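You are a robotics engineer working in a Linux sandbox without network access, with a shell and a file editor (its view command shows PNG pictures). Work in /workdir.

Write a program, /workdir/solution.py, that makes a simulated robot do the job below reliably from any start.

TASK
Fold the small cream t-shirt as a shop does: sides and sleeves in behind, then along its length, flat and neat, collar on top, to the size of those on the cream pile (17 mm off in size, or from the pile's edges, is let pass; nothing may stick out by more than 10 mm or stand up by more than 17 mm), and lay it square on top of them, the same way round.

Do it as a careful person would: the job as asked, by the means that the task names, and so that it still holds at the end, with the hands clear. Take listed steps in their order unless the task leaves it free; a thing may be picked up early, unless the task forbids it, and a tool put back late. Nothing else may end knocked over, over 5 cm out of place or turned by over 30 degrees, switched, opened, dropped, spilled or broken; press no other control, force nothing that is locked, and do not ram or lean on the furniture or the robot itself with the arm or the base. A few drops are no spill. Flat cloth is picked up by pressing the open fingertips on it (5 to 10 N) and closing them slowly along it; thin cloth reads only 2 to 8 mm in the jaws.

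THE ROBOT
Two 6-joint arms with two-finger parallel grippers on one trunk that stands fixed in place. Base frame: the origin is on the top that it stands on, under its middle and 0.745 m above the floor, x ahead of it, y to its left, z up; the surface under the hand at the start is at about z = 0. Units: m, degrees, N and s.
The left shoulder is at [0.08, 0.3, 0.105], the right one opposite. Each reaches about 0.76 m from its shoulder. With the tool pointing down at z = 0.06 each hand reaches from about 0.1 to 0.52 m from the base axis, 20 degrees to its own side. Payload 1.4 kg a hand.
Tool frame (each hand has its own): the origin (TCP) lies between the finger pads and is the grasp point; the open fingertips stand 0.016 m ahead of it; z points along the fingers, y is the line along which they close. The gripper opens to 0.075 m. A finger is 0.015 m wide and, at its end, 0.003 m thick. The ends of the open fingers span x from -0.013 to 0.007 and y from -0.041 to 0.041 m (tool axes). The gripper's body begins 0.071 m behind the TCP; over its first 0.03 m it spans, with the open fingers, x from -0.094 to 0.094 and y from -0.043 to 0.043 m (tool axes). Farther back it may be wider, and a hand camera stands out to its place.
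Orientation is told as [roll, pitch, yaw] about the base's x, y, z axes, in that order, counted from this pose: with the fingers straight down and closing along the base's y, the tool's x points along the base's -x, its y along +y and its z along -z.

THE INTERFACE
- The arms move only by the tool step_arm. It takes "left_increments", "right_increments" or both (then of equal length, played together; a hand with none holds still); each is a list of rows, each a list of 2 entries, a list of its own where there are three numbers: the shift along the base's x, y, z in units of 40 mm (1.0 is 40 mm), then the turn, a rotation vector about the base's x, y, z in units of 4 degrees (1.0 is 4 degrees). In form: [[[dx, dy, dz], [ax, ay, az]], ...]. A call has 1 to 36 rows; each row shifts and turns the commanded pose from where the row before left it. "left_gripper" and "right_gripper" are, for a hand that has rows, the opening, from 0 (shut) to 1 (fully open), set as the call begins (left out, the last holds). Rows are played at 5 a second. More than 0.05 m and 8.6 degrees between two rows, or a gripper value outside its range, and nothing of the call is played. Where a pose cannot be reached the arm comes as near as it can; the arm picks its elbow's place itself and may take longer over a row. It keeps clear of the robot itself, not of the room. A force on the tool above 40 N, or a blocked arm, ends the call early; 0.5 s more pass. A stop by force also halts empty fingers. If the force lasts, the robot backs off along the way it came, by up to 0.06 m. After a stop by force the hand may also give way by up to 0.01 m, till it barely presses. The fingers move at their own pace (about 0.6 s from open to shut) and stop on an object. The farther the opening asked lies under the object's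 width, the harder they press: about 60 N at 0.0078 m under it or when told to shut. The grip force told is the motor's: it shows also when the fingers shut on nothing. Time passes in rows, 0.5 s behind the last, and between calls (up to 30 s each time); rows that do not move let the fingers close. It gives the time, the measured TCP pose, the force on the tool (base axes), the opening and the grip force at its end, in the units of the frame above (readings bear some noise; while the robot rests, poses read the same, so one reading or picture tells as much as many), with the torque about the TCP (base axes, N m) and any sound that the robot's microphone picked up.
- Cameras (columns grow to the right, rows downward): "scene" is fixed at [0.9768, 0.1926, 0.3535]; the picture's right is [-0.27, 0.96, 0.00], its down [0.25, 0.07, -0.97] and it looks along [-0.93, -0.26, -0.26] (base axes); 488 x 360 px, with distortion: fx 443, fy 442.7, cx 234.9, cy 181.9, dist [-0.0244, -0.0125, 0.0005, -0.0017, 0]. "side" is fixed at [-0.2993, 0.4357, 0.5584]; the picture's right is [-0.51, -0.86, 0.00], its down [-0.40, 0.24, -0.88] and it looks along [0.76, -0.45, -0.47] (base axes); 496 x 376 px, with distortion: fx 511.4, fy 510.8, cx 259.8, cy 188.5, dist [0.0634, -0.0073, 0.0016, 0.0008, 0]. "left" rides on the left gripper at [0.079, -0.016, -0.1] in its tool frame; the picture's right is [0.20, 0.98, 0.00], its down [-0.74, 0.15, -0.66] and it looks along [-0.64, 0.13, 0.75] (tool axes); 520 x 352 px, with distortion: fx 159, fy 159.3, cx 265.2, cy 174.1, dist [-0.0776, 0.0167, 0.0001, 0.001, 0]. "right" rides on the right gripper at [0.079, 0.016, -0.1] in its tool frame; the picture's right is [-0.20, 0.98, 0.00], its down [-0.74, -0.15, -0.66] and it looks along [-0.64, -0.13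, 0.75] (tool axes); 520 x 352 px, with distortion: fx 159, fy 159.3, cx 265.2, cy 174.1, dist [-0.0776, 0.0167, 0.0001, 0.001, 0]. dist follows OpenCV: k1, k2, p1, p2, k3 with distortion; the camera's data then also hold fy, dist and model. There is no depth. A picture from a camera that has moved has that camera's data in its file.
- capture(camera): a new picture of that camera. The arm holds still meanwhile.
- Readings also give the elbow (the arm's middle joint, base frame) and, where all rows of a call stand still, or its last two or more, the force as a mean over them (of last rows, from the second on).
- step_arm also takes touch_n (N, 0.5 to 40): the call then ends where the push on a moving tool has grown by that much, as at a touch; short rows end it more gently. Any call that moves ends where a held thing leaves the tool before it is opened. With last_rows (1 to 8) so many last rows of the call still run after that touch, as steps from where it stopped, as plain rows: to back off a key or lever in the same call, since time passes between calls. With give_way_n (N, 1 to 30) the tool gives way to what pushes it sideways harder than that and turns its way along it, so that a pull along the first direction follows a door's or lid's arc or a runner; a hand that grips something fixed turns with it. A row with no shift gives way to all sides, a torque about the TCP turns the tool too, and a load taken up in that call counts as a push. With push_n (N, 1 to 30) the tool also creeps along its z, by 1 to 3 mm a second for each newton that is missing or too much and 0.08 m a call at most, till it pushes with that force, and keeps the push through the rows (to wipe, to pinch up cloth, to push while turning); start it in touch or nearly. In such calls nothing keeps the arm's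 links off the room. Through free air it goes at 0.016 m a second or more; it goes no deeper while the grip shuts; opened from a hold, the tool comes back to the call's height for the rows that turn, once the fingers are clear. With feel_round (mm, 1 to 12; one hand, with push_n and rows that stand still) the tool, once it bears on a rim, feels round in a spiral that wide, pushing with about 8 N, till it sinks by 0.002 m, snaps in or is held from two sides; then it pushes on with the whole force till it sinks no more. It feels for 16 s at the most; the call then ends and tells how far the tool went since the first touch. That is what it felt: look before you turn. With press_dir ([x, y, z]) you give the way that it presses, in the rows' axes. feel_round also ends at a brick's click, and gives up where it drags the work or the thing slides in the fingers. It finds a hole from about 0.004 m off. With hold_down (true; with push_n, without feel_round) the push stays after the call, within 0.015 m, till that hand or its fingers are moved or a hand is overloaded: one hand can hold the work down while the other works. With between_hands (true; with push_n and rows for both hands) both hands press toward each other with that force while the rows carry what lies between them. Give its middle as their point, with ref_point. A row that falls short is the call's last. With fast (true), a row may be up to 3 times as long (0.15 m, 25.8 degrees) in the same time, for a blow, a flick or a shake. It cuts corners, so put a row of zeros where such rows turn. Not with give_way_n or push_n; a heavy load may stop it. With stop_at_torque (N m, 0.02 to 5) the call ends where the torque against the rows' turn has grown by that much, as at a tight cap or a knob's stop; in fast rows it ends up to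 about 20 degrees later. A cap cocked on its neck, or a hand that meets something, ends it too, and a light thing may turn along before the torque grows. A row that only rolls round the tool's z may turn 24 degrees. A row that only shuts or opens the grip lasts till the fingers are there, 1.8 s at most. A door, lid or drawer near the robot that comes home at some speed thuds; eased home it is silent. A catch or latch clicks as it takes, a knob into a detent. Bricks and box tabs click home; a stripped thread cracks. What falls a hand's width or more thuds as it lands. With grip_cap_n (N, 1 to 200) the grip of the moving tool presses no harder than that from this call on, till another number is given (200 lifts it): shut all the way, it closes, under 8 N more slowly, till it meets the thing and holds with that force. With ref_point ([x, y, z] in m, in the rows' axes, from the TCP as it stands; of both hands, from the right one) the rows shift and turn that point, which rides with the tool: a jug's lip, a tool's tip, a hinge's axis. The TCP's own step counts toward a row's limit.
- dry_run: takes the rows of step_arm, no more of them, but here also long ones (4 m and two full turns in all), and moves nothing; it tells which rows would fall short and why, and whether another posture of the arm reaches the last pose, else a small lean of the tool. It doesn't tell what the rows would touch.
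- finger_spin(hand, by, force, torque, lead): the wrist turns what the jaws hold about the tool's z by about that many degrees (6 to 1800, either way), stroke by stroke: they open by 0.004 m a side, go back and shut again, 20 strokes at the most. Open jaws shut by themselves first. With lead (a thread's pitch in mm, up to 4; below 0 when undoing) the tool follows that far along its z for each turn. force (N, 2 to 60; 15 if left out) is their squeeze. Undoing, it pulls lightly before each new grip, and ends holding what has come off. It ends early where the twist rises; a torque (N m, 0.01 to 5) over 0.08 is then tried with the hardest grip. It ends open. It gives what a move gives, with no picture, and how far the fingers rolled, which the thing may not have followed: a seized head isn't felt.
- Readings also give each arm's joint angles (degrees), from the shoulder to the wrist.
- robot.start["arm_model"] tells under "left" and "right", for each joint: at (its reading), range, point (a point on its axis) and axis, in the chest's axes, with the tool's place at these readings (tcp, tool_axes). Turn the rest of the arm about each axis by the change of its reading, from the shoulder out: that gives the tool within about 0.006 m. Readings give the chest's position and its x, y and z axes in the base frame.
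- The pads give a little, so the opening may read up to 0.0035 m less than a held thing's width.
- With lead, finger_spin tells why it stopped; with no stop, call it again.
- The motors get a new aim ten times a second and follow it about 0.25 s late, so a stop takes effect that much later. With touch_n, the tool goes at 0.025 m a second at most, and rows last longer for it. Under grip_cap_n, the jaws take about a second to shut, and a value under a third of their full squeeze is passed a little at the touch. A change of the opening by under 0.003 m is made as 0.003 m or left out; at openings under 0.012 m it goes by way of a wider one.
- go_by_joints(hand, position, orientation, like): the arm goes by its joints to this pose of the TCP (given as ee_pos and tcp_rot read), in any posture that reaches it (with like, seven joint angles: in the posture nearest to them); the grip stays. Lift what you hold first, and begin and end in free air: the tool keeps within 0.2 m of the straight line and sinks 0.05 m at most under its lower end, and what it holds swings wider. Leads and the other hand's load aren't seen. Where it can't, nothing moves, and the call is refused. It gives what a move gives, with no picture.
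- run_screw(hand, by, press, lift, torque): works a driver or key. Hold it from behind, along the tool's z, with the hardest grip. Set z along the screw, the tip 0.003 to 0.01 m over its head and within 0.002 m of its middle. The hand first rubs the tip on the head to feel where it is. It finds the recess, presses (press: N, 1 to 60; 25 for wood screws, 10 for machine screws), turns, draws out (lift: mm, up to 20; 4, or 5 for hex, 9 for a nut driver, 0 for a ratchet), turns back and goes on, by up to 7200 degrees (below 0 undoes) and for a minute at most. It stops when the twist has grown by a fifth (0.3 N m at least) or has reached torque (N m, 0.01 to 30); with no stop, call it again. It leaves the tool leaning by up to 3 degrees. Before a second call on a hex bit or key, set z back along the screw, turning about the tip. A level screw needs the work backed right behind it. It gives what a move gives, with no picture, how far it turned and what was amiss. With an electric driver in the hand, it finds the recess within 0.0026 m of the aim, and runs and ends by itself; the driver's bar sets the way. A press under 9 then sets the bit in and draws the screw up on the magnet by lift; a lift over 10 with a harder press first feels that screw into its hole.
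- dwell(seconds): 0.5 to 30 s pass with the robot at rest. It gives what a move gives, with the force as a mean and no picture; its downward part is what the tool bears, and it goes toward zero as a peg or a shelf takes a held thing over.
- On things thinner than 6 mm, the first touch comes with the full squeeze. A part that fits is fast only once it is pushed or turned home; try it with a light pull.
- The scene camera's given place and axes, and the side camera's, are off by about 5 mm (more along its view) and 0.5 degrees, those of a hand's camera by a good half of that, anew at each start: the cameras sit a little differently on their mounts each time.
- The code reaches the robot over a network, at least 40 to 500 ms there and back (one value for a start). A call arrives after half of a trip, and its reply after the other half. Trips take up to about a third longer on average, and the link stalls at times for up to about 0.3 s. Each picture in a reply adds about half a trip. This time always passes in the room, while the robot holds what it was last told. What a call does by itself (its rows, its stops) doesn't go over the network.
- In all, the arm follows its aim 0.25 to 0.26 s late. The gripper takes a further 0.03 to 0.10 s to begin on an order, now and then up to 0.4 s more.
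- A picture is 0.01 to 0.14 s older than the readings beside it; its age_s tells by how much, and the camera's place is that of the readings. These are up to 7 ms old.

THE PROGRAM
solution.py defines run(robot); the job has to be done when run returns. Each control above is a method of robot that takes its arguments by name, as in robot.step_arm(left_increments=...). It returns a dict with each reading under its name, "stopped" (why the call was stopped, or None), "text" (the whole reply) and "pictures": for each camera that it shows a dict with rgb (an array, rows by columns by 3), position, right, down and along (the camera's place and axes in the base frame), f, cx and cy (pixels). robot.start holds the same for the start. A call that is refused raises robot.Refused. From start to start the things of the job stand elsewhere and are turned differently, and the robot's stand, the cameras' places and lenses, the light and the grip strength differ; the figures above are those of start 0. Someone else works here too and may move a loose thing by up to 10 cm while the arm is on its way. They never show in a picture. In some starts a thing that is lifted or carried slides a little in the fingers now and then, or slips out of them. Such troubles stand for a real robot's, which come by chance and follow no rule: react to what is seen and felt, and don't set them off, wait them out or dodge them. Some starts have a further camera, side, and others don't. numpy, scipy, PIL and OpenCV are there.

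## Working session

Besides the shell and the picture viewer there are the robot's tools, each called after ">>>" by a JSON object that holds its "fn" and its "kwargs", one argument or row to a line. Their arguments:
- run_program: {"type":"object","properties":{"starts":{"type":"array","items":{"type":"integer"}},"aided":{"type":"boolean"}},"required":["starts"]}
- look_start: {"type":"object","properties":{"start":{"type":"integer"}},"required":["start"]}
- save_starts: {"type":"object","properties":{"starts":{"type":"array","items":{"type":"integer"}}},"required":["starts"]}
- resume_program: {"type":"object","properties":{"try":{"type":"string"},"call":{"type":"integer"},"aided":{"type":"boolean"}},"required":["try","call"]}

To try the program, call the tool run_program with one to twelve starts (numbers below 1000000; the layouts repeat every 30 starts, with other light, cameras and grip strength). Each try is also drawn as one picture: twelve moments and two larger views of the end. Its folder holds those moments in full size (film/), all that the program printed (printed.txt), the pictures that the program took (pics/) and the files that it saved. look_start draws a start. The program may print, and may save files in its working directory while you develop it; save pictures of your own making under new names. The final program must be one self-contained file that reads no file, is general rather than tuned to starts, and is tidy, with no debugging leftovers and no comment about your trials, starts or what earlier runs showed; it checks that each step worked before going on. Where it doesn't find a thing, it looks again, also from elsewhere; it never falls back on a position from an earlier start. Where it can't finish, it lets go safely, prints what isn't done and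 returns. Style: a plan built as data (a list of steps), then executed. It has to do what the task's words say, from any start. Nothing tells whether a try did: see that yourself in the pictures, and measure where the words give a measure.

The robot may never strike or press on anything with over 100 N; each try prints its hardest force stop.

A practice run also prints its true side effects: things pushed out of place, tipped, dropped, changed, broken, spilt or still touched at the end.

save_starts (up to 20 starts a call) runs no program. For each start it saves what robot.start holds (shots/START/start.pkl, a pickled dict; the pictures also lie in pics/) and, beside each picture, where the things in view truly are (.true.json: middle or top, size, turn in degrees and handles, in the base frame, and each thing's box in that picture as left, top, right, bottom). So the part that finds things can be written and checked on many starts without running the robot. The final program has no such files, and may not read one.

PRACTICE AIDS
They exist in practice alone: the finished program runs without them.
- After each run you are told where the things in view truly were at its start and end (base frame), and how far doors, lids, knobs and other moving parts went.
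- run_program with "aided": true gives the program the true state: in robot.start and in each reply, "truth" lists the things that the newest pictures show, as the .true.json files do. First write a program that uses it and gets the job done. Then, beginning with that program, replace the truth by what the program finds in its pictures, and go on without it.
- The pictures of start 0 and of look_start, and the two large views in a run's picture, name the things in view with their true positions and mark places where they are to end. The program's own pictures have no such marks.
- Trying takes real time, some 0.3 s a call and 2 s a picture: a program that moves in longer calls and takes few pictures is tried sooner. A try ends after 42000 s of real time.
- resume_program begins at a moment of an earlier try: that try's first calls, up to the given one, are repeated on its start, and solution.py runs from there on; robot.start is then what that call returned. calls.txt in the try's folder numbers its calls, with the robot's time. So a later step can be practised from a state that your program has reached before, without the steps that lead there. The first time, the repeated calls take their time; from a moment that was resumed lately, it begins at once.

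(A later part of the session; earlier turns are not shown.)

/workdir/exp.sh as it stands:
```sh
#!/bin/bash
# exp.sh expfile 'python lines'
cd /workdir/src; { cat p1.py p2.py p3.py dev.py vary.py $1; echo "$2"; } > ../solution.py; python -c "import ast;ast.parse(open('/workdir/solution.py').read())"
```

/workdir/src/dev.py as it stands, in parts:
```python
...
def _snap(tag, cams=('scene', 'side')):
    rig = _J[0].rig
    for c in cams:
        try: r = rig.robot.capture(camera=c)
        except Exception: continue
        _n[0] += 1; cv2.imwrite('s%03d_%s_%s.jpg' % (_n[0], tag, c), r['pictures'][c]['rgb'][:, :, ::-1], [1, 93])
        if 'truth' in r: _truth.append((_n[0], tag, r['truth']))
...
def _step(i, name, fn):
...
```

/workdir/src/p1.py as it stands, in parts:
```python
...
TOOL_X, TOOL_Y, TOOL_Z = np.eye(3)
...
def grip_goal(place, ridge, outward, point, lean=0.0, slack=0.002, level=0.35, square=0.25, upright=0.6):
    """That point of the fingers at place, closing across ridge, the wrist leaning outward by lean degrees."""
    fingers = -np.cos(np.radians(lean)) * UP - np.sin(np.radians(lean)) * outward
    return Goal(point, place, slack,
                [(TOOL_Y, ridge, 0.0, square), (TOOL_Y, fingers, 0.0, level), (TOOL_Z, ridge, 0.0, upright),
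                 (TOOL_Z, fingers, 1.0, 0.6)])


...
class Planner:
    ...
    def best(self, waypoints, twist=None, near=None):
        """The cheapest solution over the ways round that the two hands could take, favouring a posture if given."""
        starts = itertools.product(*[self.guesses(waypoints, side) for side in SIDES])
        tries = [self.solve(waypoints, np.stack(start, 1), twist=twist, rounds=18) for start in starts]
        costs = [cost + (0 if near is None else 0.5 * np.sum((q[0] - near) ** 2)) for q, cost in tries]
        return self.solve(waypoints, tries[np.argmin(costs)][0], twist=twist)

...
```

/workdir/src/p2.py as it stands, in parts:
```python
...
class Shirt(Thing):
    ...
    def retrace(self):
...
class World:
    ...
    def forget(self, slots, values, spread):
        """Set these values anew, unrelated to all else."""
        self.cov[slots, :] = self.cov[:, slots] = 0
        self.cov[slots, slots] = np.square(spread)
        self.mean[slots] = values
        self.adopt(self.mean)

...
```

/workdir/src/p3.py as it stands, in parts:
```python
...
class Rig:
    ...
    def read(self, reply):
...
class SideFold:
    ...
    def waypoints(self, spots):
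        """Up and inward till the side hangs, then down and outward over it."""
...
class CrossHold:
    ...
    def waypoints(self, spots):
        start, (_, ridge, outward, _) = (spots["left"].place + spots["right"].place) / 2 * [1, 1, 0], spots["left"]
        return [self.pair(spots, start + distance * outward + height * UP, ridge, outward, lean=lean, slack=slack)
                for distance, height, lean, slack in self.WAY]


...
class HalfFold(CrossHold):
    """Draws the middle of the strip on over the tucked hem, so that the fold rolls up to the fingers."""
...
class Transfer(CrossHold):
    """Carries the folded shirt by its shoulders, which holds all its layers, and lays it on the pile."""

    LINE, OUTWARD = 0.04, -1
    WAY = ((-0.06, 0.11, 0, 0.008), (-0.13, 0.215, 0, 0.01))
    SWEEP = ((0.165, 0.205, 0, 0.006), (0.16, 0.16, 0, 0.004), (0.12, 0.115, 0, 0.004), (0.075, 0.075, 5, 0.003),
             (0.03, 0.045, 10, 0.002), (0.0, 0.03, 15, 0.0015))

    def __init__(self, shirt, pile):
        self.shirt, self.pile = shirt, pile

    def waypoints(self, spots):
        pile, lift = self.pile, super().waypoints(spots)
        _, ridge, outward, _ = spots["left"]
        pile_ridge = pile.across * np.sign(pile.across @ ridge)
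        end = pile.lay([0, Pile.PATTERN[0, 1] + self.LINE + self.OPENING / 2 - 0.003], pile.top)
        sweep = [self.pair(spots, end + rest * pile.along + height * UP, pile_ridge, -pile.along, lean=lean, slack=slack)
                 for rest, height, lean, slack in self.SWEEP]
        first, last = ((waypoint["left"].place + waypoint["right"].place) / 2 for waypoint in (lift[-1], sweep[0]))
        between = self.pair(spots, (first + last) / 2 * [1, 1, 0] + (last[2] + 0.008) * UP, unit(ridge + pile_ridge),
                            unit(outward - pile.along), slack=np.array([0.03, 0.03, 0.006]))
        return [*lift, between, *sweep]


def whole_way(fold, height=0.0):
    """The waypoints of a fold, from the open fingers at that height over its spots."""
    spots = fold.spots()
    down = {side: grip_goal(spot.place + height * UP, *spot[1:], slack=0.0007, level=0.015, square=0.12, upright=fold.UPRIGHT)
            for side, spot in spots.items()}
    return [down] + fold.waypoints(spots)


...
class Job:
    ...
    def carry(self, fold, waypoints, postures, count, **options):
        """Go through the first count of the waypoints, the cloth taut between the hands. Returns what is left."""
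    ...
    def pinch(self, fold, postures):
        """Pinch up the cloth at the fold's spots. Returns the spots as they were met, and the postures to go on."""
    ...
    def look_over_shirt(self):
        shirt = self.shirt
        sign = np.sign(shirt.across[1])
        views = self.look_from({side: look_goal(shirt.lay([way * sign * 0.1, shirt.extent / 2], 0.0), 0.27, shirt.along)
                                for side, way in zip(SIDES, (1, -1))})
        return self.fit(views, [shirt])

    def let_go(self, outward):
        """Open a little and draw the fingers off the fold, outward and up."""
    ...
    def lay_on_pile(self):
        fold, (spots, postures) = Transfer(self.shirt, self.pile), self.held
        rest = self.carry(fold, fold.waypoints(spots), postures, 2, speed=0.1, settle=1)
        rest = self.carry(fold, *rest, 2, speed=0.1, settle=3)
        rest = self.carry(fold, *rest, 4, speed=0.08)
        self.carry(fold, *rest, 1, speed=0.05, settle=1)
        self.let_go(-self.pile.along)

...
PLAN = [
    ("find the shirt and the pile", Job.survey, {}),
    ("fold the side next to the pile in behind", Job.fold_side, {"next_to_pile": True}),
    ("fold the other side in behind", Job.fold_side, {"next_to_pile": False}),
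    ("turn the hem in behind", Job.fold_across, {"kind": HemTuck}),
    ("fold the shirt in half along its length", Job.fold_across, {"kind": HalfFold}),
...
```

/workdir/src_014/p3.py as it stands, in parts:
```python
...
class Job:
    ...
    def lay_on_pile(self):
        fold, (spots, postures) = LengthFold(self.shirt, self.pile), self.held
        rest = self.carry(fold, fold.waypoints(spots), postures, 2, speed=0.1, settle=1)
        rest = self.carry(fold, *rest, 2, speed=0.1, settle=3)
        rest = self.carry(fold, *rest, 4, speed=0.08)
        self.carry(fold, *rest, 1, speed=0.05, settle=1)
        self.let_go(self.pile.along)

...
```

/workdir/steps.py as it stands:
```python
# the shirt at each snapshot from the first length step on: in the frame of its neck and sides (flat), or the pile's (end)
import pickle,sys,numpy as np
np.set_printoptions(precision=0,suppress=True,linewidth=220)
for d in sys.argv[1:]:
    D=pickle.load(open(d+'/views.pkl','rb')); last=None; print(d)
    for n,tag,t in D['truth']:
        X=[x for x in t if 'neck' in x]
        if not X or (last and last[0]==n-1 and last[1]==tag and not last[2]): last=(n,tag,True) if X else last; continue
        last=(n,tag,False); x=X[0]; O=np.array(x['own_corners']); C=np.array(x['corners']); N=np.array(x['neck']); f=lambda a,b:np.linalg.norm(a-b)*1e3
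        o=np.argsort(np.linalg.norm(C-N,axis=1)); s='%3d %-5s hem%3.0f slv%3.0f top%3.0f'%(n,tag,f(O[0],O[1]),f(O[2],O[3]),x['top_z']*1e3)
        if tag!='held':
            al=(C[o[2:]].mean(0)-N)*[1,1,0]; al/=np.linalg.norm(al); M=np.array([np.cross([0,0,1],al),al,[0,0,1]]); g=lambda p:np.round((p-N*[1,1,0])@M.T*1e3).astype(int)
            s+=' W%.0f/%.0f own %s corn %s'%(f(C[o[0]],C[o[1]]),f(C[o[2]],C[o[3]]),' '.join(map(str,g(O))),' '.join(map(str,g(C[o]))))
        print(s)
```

View /workdir/v/a.jpg

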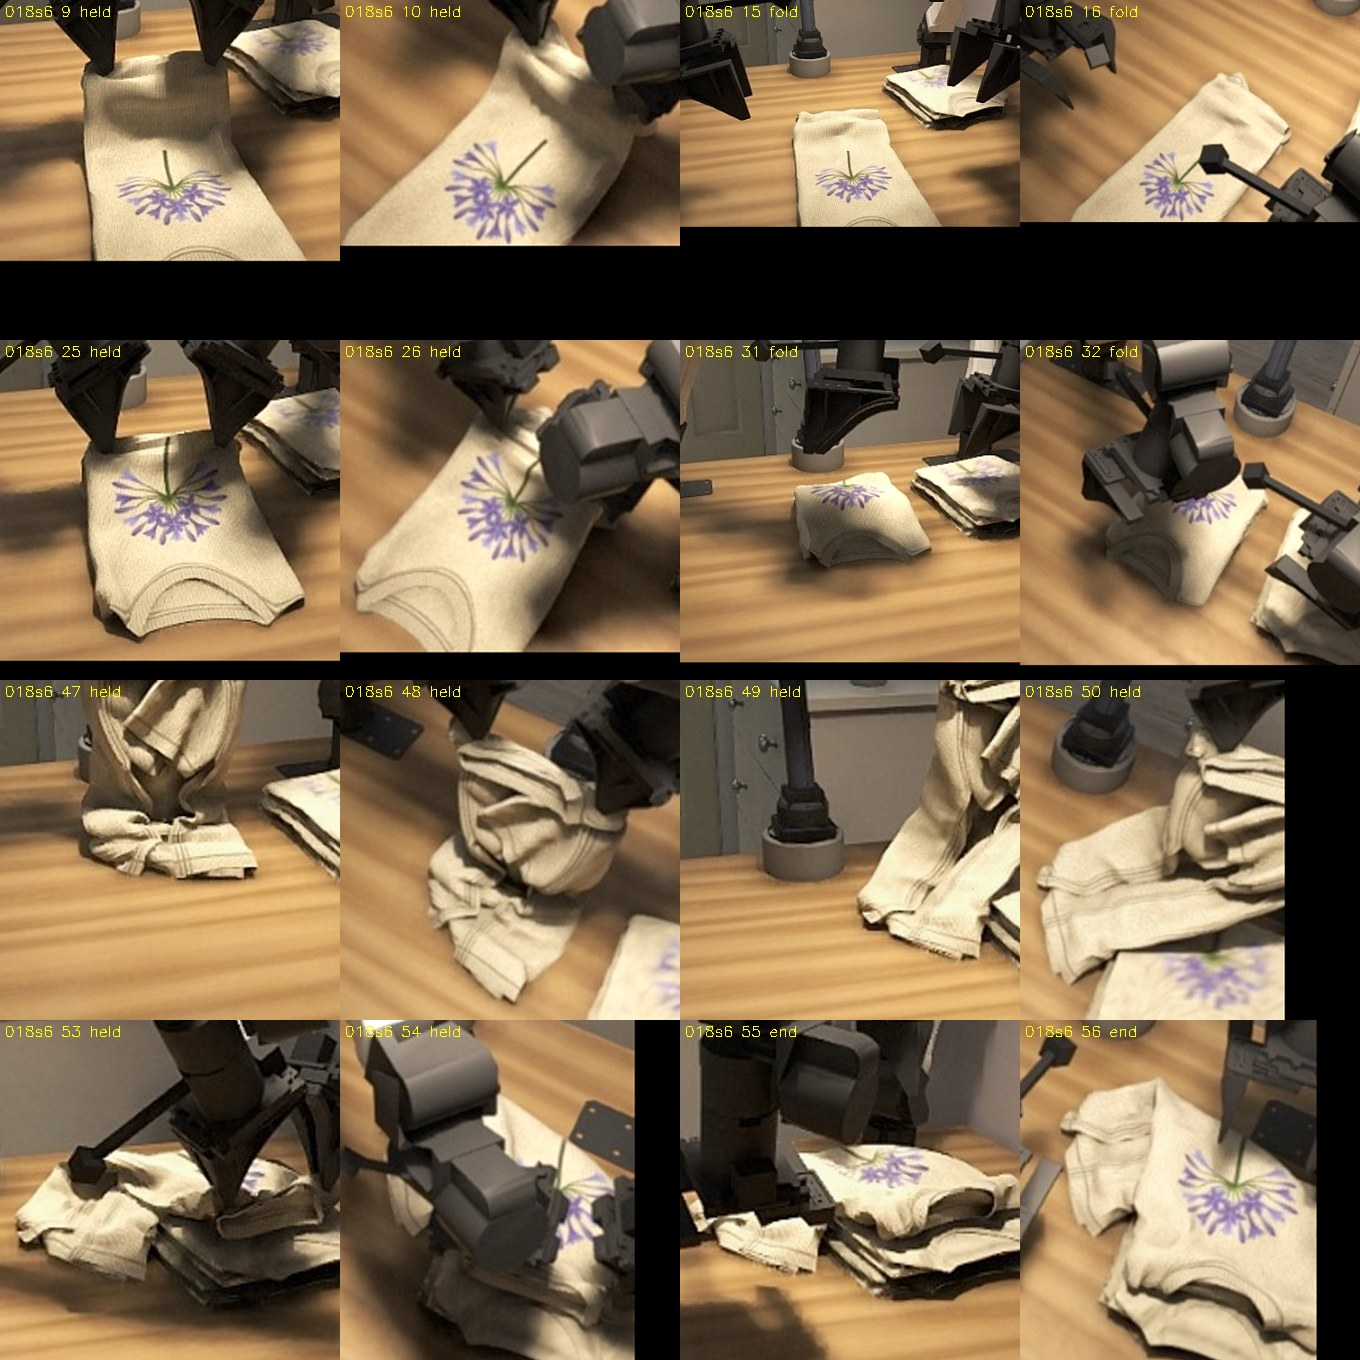

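```bash
cd /workdir && cat > src/exp3.py <<'E'

# ---- experiment: single-stage half fold with a snapshot at each waypoint
def _half(j):
    fold, shirt = HalfFold(j.shirt), j.shirt
    j.planner.apart = fold.APART
    spots, postures = j.pinch(fold, j.planner.best(whole_way(fold), fold.TWIST)[0])
    rest = fold.waypoints(spots), postures
    for n in X['legs']: rest = j.carry(fold, *rest, n, speed=0.08, settle=1)
    outward = spots["left"].outward; j.let_go(outward); slots = j.world.slots[shirt]
    j.world.forget(slots[:3], shirt.values[:3] + [*(fold.WAY[-1][0] * outward[:2]), 0], [0.015, 0.015, 0.04])
    shirt.extent = fold.LINE - 0.03; shirt.retrace(); j.look_over_shirt(); _snap('fold')
PLAN[3:5] = [('half', _step(3, 'half', _half), {})]
E
./exp.sh exp3.py 'RESUME=("014_start6",4,3); X=dict(legs=[2,1,1,1,1,2,3]); HalfFold.STRETCH=.003; HalfFold.WAY=((-.02,.06,0,.004),(-.05,.115,0,.004),(-.07,.135,0,.004),(-.09,.155,0,.003),(-.11,.172,0,.003),(-.125,.186,0,.003),(-.07,.165,0,.003),(-.01,.125,0,.003),(.04,.075,10,.003),(.08,.035,20,.003),(.105,.022,30,.002)); PLAN[4:]=[]'
```

```text
(no output)
```

>>> {"fn": "resume_program", "kwargs": {
  "try": "014_start6",
  "call": 61,
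  "aided": true
}}

```text
start 6: the program ran to its end; ended at 166 s after 43 calls; force stops 0; side effects: none; picture: runs/019_start6/film.png
truly, at the start (base frame, m): small cream t-shirt middle [0.44, -0.145, 0.002], its own corners (two of the hem, then the upper outer ends) [[0.22, 0.036, 0.002], [0.198, -0.296, 0.002], [0.537, -0.405, 0.003], [0.572, 0.099, 0.003]], the middle of its top edge [0.643, -0.159, 0.002], 100% lying open; folded cream t-shirt middle [0.252, 0.23, 0.031], turned -81.0 degrees; folded cream t-shirt middle [0.254, 0.227, 0.01], turned -83.0 degrees; paper offcut middle [0.28, -0.58, 0.015], its own corners [[0.223, -0.545, 0.015], [0.218, -0.605, 0.015], [0.337, -0.615, 0.015], [0.342, -0.555, 0.015]], 100% lying open; desk fan middle [0.702, -0.595, 0.215], turned -20.0 degrees
truly, at the end (base frame, m): small cream t-shirt middle [0.401, -0.027, 0.012], its own corners (two of the hem, then the upper outer ends) [[0.481, -0.004, 0.004], [0.462, -0.088, 0.007], [0.49, -0.007, 0.007], [0.463, -0.067, 0.007]], the middle of its top edge [0.523, -0.029, 0.002], 31% lying open; folded cream t-shirt middle [0.252, 0.23, 0.031], turned -81.0 degrees; folded cream t-shirt middle [0.254, 0.227, 0.01], turned -83.0 degrees; paper offcut middle [0.28, -0.58, 0.015], its own corners [[0.223, -0.545, 0.015], [0.218, -0.605, 0.015], [0.337, -0.615, 0.015], [0.342, -0.555, 0.015]], 100% lying open
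```

```bash
cd /workdir && export OMP_NUM_THREADS=1 OPENBLAS_NUM_THREADS=1 && python steps.py runs/019_start6; grep -v 'fit\|miss' runs/019_start6/log.txt | cut -c1-100 | tail -14; python crop.py v/a.jpg 4 340 019s6:held:{0,2,4,5}:side 019s6:held:{0,2,4,5}:scene 019s6:held:6 019s6:fold:0
```

```text
runs/019_start6
  9 held  hem 46 slv127 top140
 11 held  hem 45 slv126 top160
 13 held  hem 49 slv111 top181
 15 held  hem 53 slv 91 top193
 17 held  hem 67 slv 65 top209
 19 held  hem 83 slv 66 top147
 21 held  hem 86 slv 65 top 49
 25 fold  hem 86 slv 66 top 36 W223/161 own [-22  43   4] [62 57  7] [-20  34   7] [41 58  7] corn [-107   17    1] [115  20   8] [-80 220  20] [ 80 224  14]
t120 w18 n4 tips [415.8  23.   17.6] [403.  -90.6  19.4] gap [49.7 50. ] Fz 0.3 1.0 
t123 w43 n8 push=7.0 tips [415.9  21.9   4.8] [406.6 -88.5   5.8] gap [49.3 50. ] Fz 7.3 5.2 
t130 w120 n6 push=7.0 open=0.0 tips [418.6  17.2   5.9] [411.  -83.8   4.3] gap [5.8 7.2] Fz 8.7 7.5
t132 w133 n3 tips [413.9  20.7  10.9] [409.2 -85.2   6.5] gap [5.8 6.8] Fz -0.1 1.8 
t135 w160 n10 tips [460.6  15.4 120.9] [ 444.9 -100.8  103.6] gap [5.8 6.8] Fz 0.3 -0.4 
t137 w182 n5 tips [488.   16.1 140.1] [473.4 -97.8 134.4] gap [5.8 6.8] Fz -1.6 -0.6 
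t139 w198 n4 tips [510.1  13.7 161.6] [ 494.7 -100.2  154.2] gap [5.8 6.8] Fz -0.1 -1.0 
t142 w214 n4 tips [524.5  11.9 158.3] [ 515.3 -102.6  172.8] gap [5.8 6.8] Fz 0.2 -0.1 
t144 w234 n5 tips [544.2   8.6 194. ] [ 529.9 -103.4  185.2] gap [5.8 6.8] Fz -1.0 -0.5 
t148 w262 n11 tips [432.6  20.4 129.8] [418.5 -89.5 121.7] gap [5.8 6.8] Fz 0.5 1.0 
t152 w299 n13 tips [313.   34.8  30.8] [303.2 -78.9  27.1] gap [5.8 6.8] Fz -0.3 0.2 
t154 w319 n3 open=0.028 tips [313.3  34.8  30.8] [303.3 -78.8  27.1] gap [27.7 28.1] Fz -0.1 1.1 
t156 w329 n7 tips [297.2  51.3 106.8] [291.  -91.7 104.3] gap [27.7 28.1] Fz -1.6 -1.4 
t164 w334 n24 open=0.075 tips [451.9 117.5 139.8] [ 408.8 -191.1  140.2] gap [74.9 74.9] Fz -1.5 -1.
```

View /workdir/v/a.jpg

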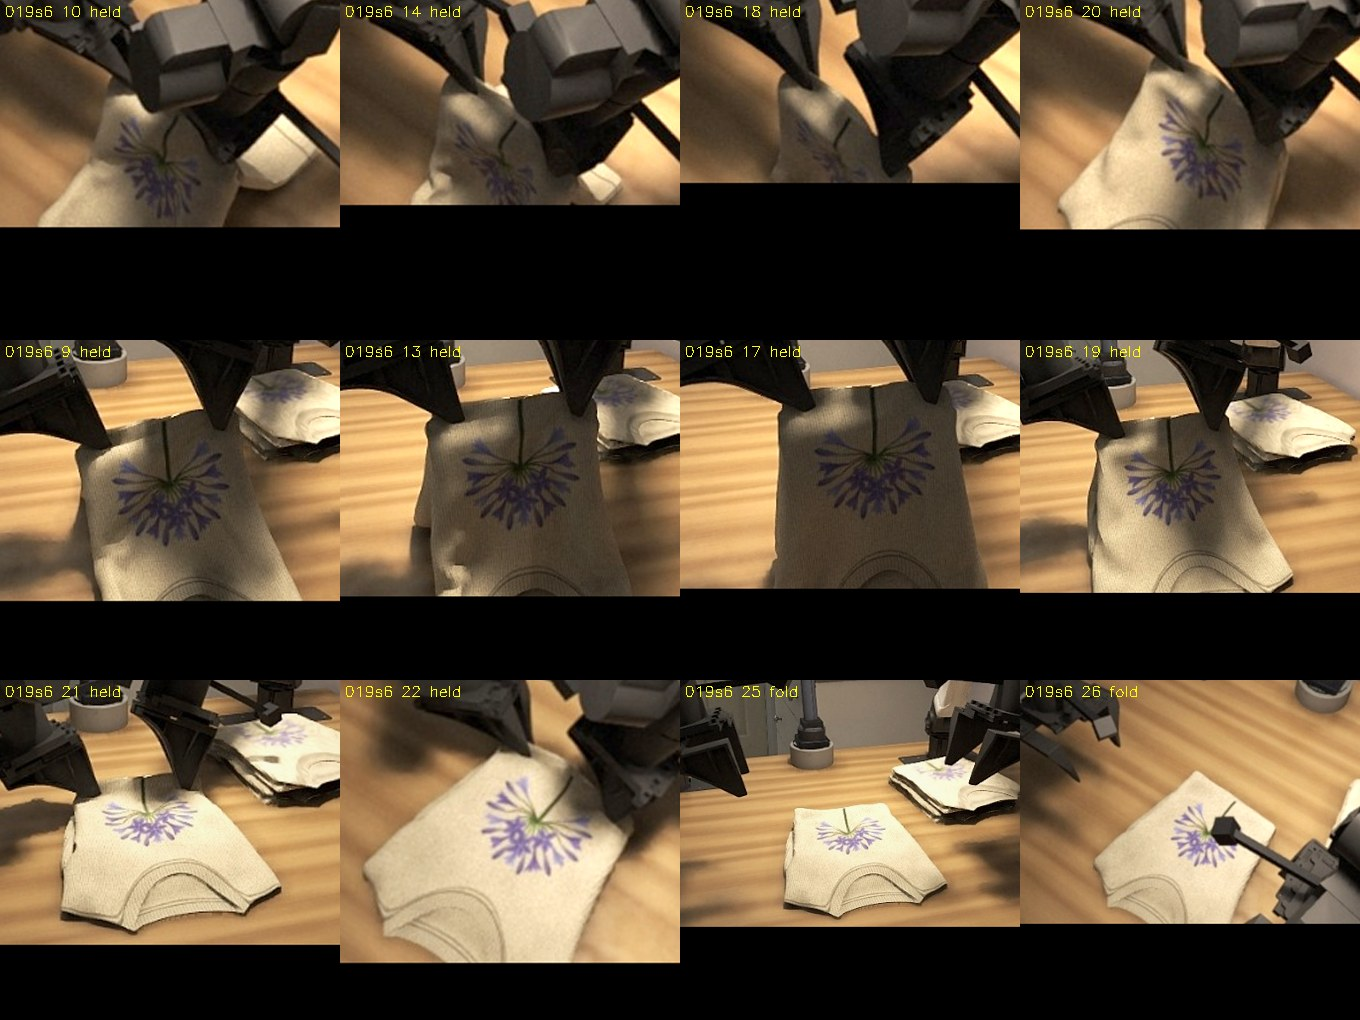

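```bash
cd /workdir && export OMP_NUM_THREADS=1 OPENBLAS_NUM_THREADS=1 && python - <<'E'
p='src/p3.py'; s=open(p).read()
s=s.replace("""    LINE, OUTWARD = 0.04, -1
    WAY = ((-0.06, 0.11, 0, 0.008), (-0.13, 0.215, 0, 0.01))
    SWEEP = ((0.165, 0.205, 0, 0.006), (0.16, 0.16, 0, 0.004), (0.12, 0.115, 0, 0.004), (0.075, 0.075, 5, 0.003),
             (0.03, 0.045, 10, 0.002), (0.0, 0.03, 15, 0.0015))""","""    LINE, OUTWARD, OPENING = 0.042, -1, 0.072
    WAY = ((-0.06, 0.1, 0, 0.008), (-0.12, 0.2, 0, 0.01))
    SWEEP = ((0.155, 0.19, 0, 0.006), (0.15, 0.145, 0, 0.004), (0.11, 0.105, -5, 0.004), (0.065, 0.07, -15, 0.003),
             (0.025, 0.045, -30, 0.002), (0.0, 0.03, -35, 0.0015))""")
s=s.replace("self.let_go(-self.pile.along)","self.let_go(self.pile.along)")
s=s.replace("(TOOL_Y, fingers, 0.0, level)","(TOOL_Y, fingers, 0.0, level)")
open(p,'w').write(s)
E
./exp.sh exp3.py 'RESUME=("014_start6",4,3); X=dict(legs=[3,2,3]); HalfFold.LINE=.232; HalfFold.STRETCH=.003; HalfFold.WAY=((-.03,.07,0,.004),(-.08,.125,0,.004),(-.125,.158,0,.002),(-.06,.155,0,.002),(0,.135,0,.003),(.05,.095,5,.003),(.1,.05,15,.003),(.145,.022,25,.002))'
```

```text
(no output)
```

>>> {"fn": "resume_program", "kwargs": {
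  "try": "014_start6",
  "call": 61,
  "aided": true
}}

```text
start 6: the program ran to its end; ended at 232 s after 75 calls; force stops 0; side effects: none; picture: runs/020_start6/film.png
truly, at the start (base frame, m): small cream t-shirt middle [0.44, -0.145, 0.002], its own corners (two of the hem, then the upper outer ends) [[0.22, 0.036, 0.002], [0.198, -0.296, 0.002], [0.537, -0.405, 0.003], [0.572, 0.099, 0.003]], the middle of its top edge [0.643, -0.159, 0.002], 100% lying open; folded cream t-shirt middle [0.252, 0.23, 0.031], turned -81.0 degrees; folded cream t-shirt middle [0.254, 0.227, 0.01], turned -83.0 degrees; paper offcut middle [0.28, -0.58, 0.015], its own corners [[0.223, -0.545, 0.015], [0.218, -0.605, 0.015], [0.337, -0.615, 0.015], [0.342, -0.555, 0.015]], 100% lying open; desk fan middle [0.702, -0.595, 0.215], turned -20.0 degrees
truly, at the end (base frame, m): small cream t-shirt middle [0.224, 0.194, 0.048], its own corners (two of the hem, then the upper outer ends) [[0.308, 0.111, 0.012], [0.26, 0.063, 0.009], [0.24, 0.269, 0.054], [0.213, 0.2, 0.053]], the middle of its top edge [0.304, 0.231, 0.043], 32% lying open; folded cream t-shirt middle [0.252, 0.23, 0.031], turned -81.0 degrees; folded cream t-shirt middle [0.254, 0.227, 0.01], turned -83.0 degrees
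```

```bash
cd /workdir && export OMP_NUM_THREADS=1 OPENBLAS_NUM_THREADS=1; python steps.py runs/020_start6; grep -v 'fit\|miss' runs/020_start6/log.txt | cut -c1-100 | grep '==\|gap \[ \?[0-9]\.\|CUT'; python crop.py v/a.jpg 4 340 020s6:held:1 020s6:fold:0 020s6:held:3 020s6:held:5 020s6:held:6 020s6:end:0
```

```text
runs/020_start6
  9 held  hem 48 slv124 top168
 11 held  hem 56 slv101 top144
 13 held  hem 60 slv101 top 42
 17 fold  hem 60 slv101 top 35 W196/157 own [-17  99   1] [ 42 104   1] [-47  62   8] [53 75  2] corn [-96  13   4] [101  17   6] [-78 223  22] [ 78 233  28]
 31 grip  hem 60 slv 94 top 38 W182/162 own [-16  72   1] [43 82  1] [-42  26  14] [51 33  1] corn [-88  28   4] [91  3 17] [-81 187  15] [ 81 192  22]
 33 held  hem 61 slv 98 top222
 35 held  hem 68 slv 92 top263
 37 held  hem 69 slv 72 top111
 39 held  hem 68 slv 74 top 92
 41 end   hem 68 slv 74 top 79 W181/146 own [81 89 12] [ 76 156   9] [-73  13  54] [-49  83  53] corn [71 23 50] [-100  -37   49] [-70 204  39] [ 70 219   2]
== 3 half call 61
t130 w120 n6 push=7.0 open=0.0 tips [413.8  20.3   5. ] [403.1 -82.    4.7] gap [6.1 4.7] Fz 8.0 8.5
t131 w135 n3 tips [410.8  23.1   7.2] [401.1 -83.2   6.6] gap [6.1 4.7] Fz 0.5 2.3 
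t135 w172 n15 tips [526.1  10.4 156.9] [ 509.5 -107.   145.6] gap [4.7 4.3] Fz -2.4 -1.1 
t138 w211 n10 tips [417.1  24.9 130.8] [401.9 -90.1 130.4] gap [4.7 4.3] Fz 1.1 1.1 
t142 w264 n14 tips [270.   44.   30.4] [257.6 -72.   24.8] gap [4.7 4.3] Fz 0.5 0.1 
== 5 look at the pile again call 93
t172 w316 n5 open=0.075 tips [149.1 280.6 145.5] [177.  144.8 135.1] gap [74.9 74.9] Fz 1.7 0.6 CUT 
== 6 take the shirt up by its shoulders call 101
t197 w449 n6 push=7.0 open=0.0 tips [440.3  33.8  12.7] [436.  -90.2  10. ] gap [6.8 7.9] Fz 7.1 7.8
t198 w465 n3 tips [439.5  35.   14.9] [435.2 -92.2  13.9] gap [6.8 7.6] Fz 1.3 1.5 
== 7 lay the shirt on the pile call 117
t202 w512 n14 tips [321.8  48.2 200.4] [313.6 -83.9 202.2] gap [6.5 7.6] Fz -1.4 -2.2 
t208 w575 n20 tips [115.7 272.5 229.6] [127.9 139.7 240.2] gap [6.5 7.2] Fz 1.9 -3.0 
t212 w633 n15 tips [237.8 289.   91.1] [254.6 156.5  87.1] gap [6.5 7.2] Fz 0.1 1.0 
t215 w666 n6 tips [261.1 293.3  73.6] [277.9 165.5  75.2] gap [6.5 6.8] Fz 0.4 0.7 
== 8 check the result call 131
```

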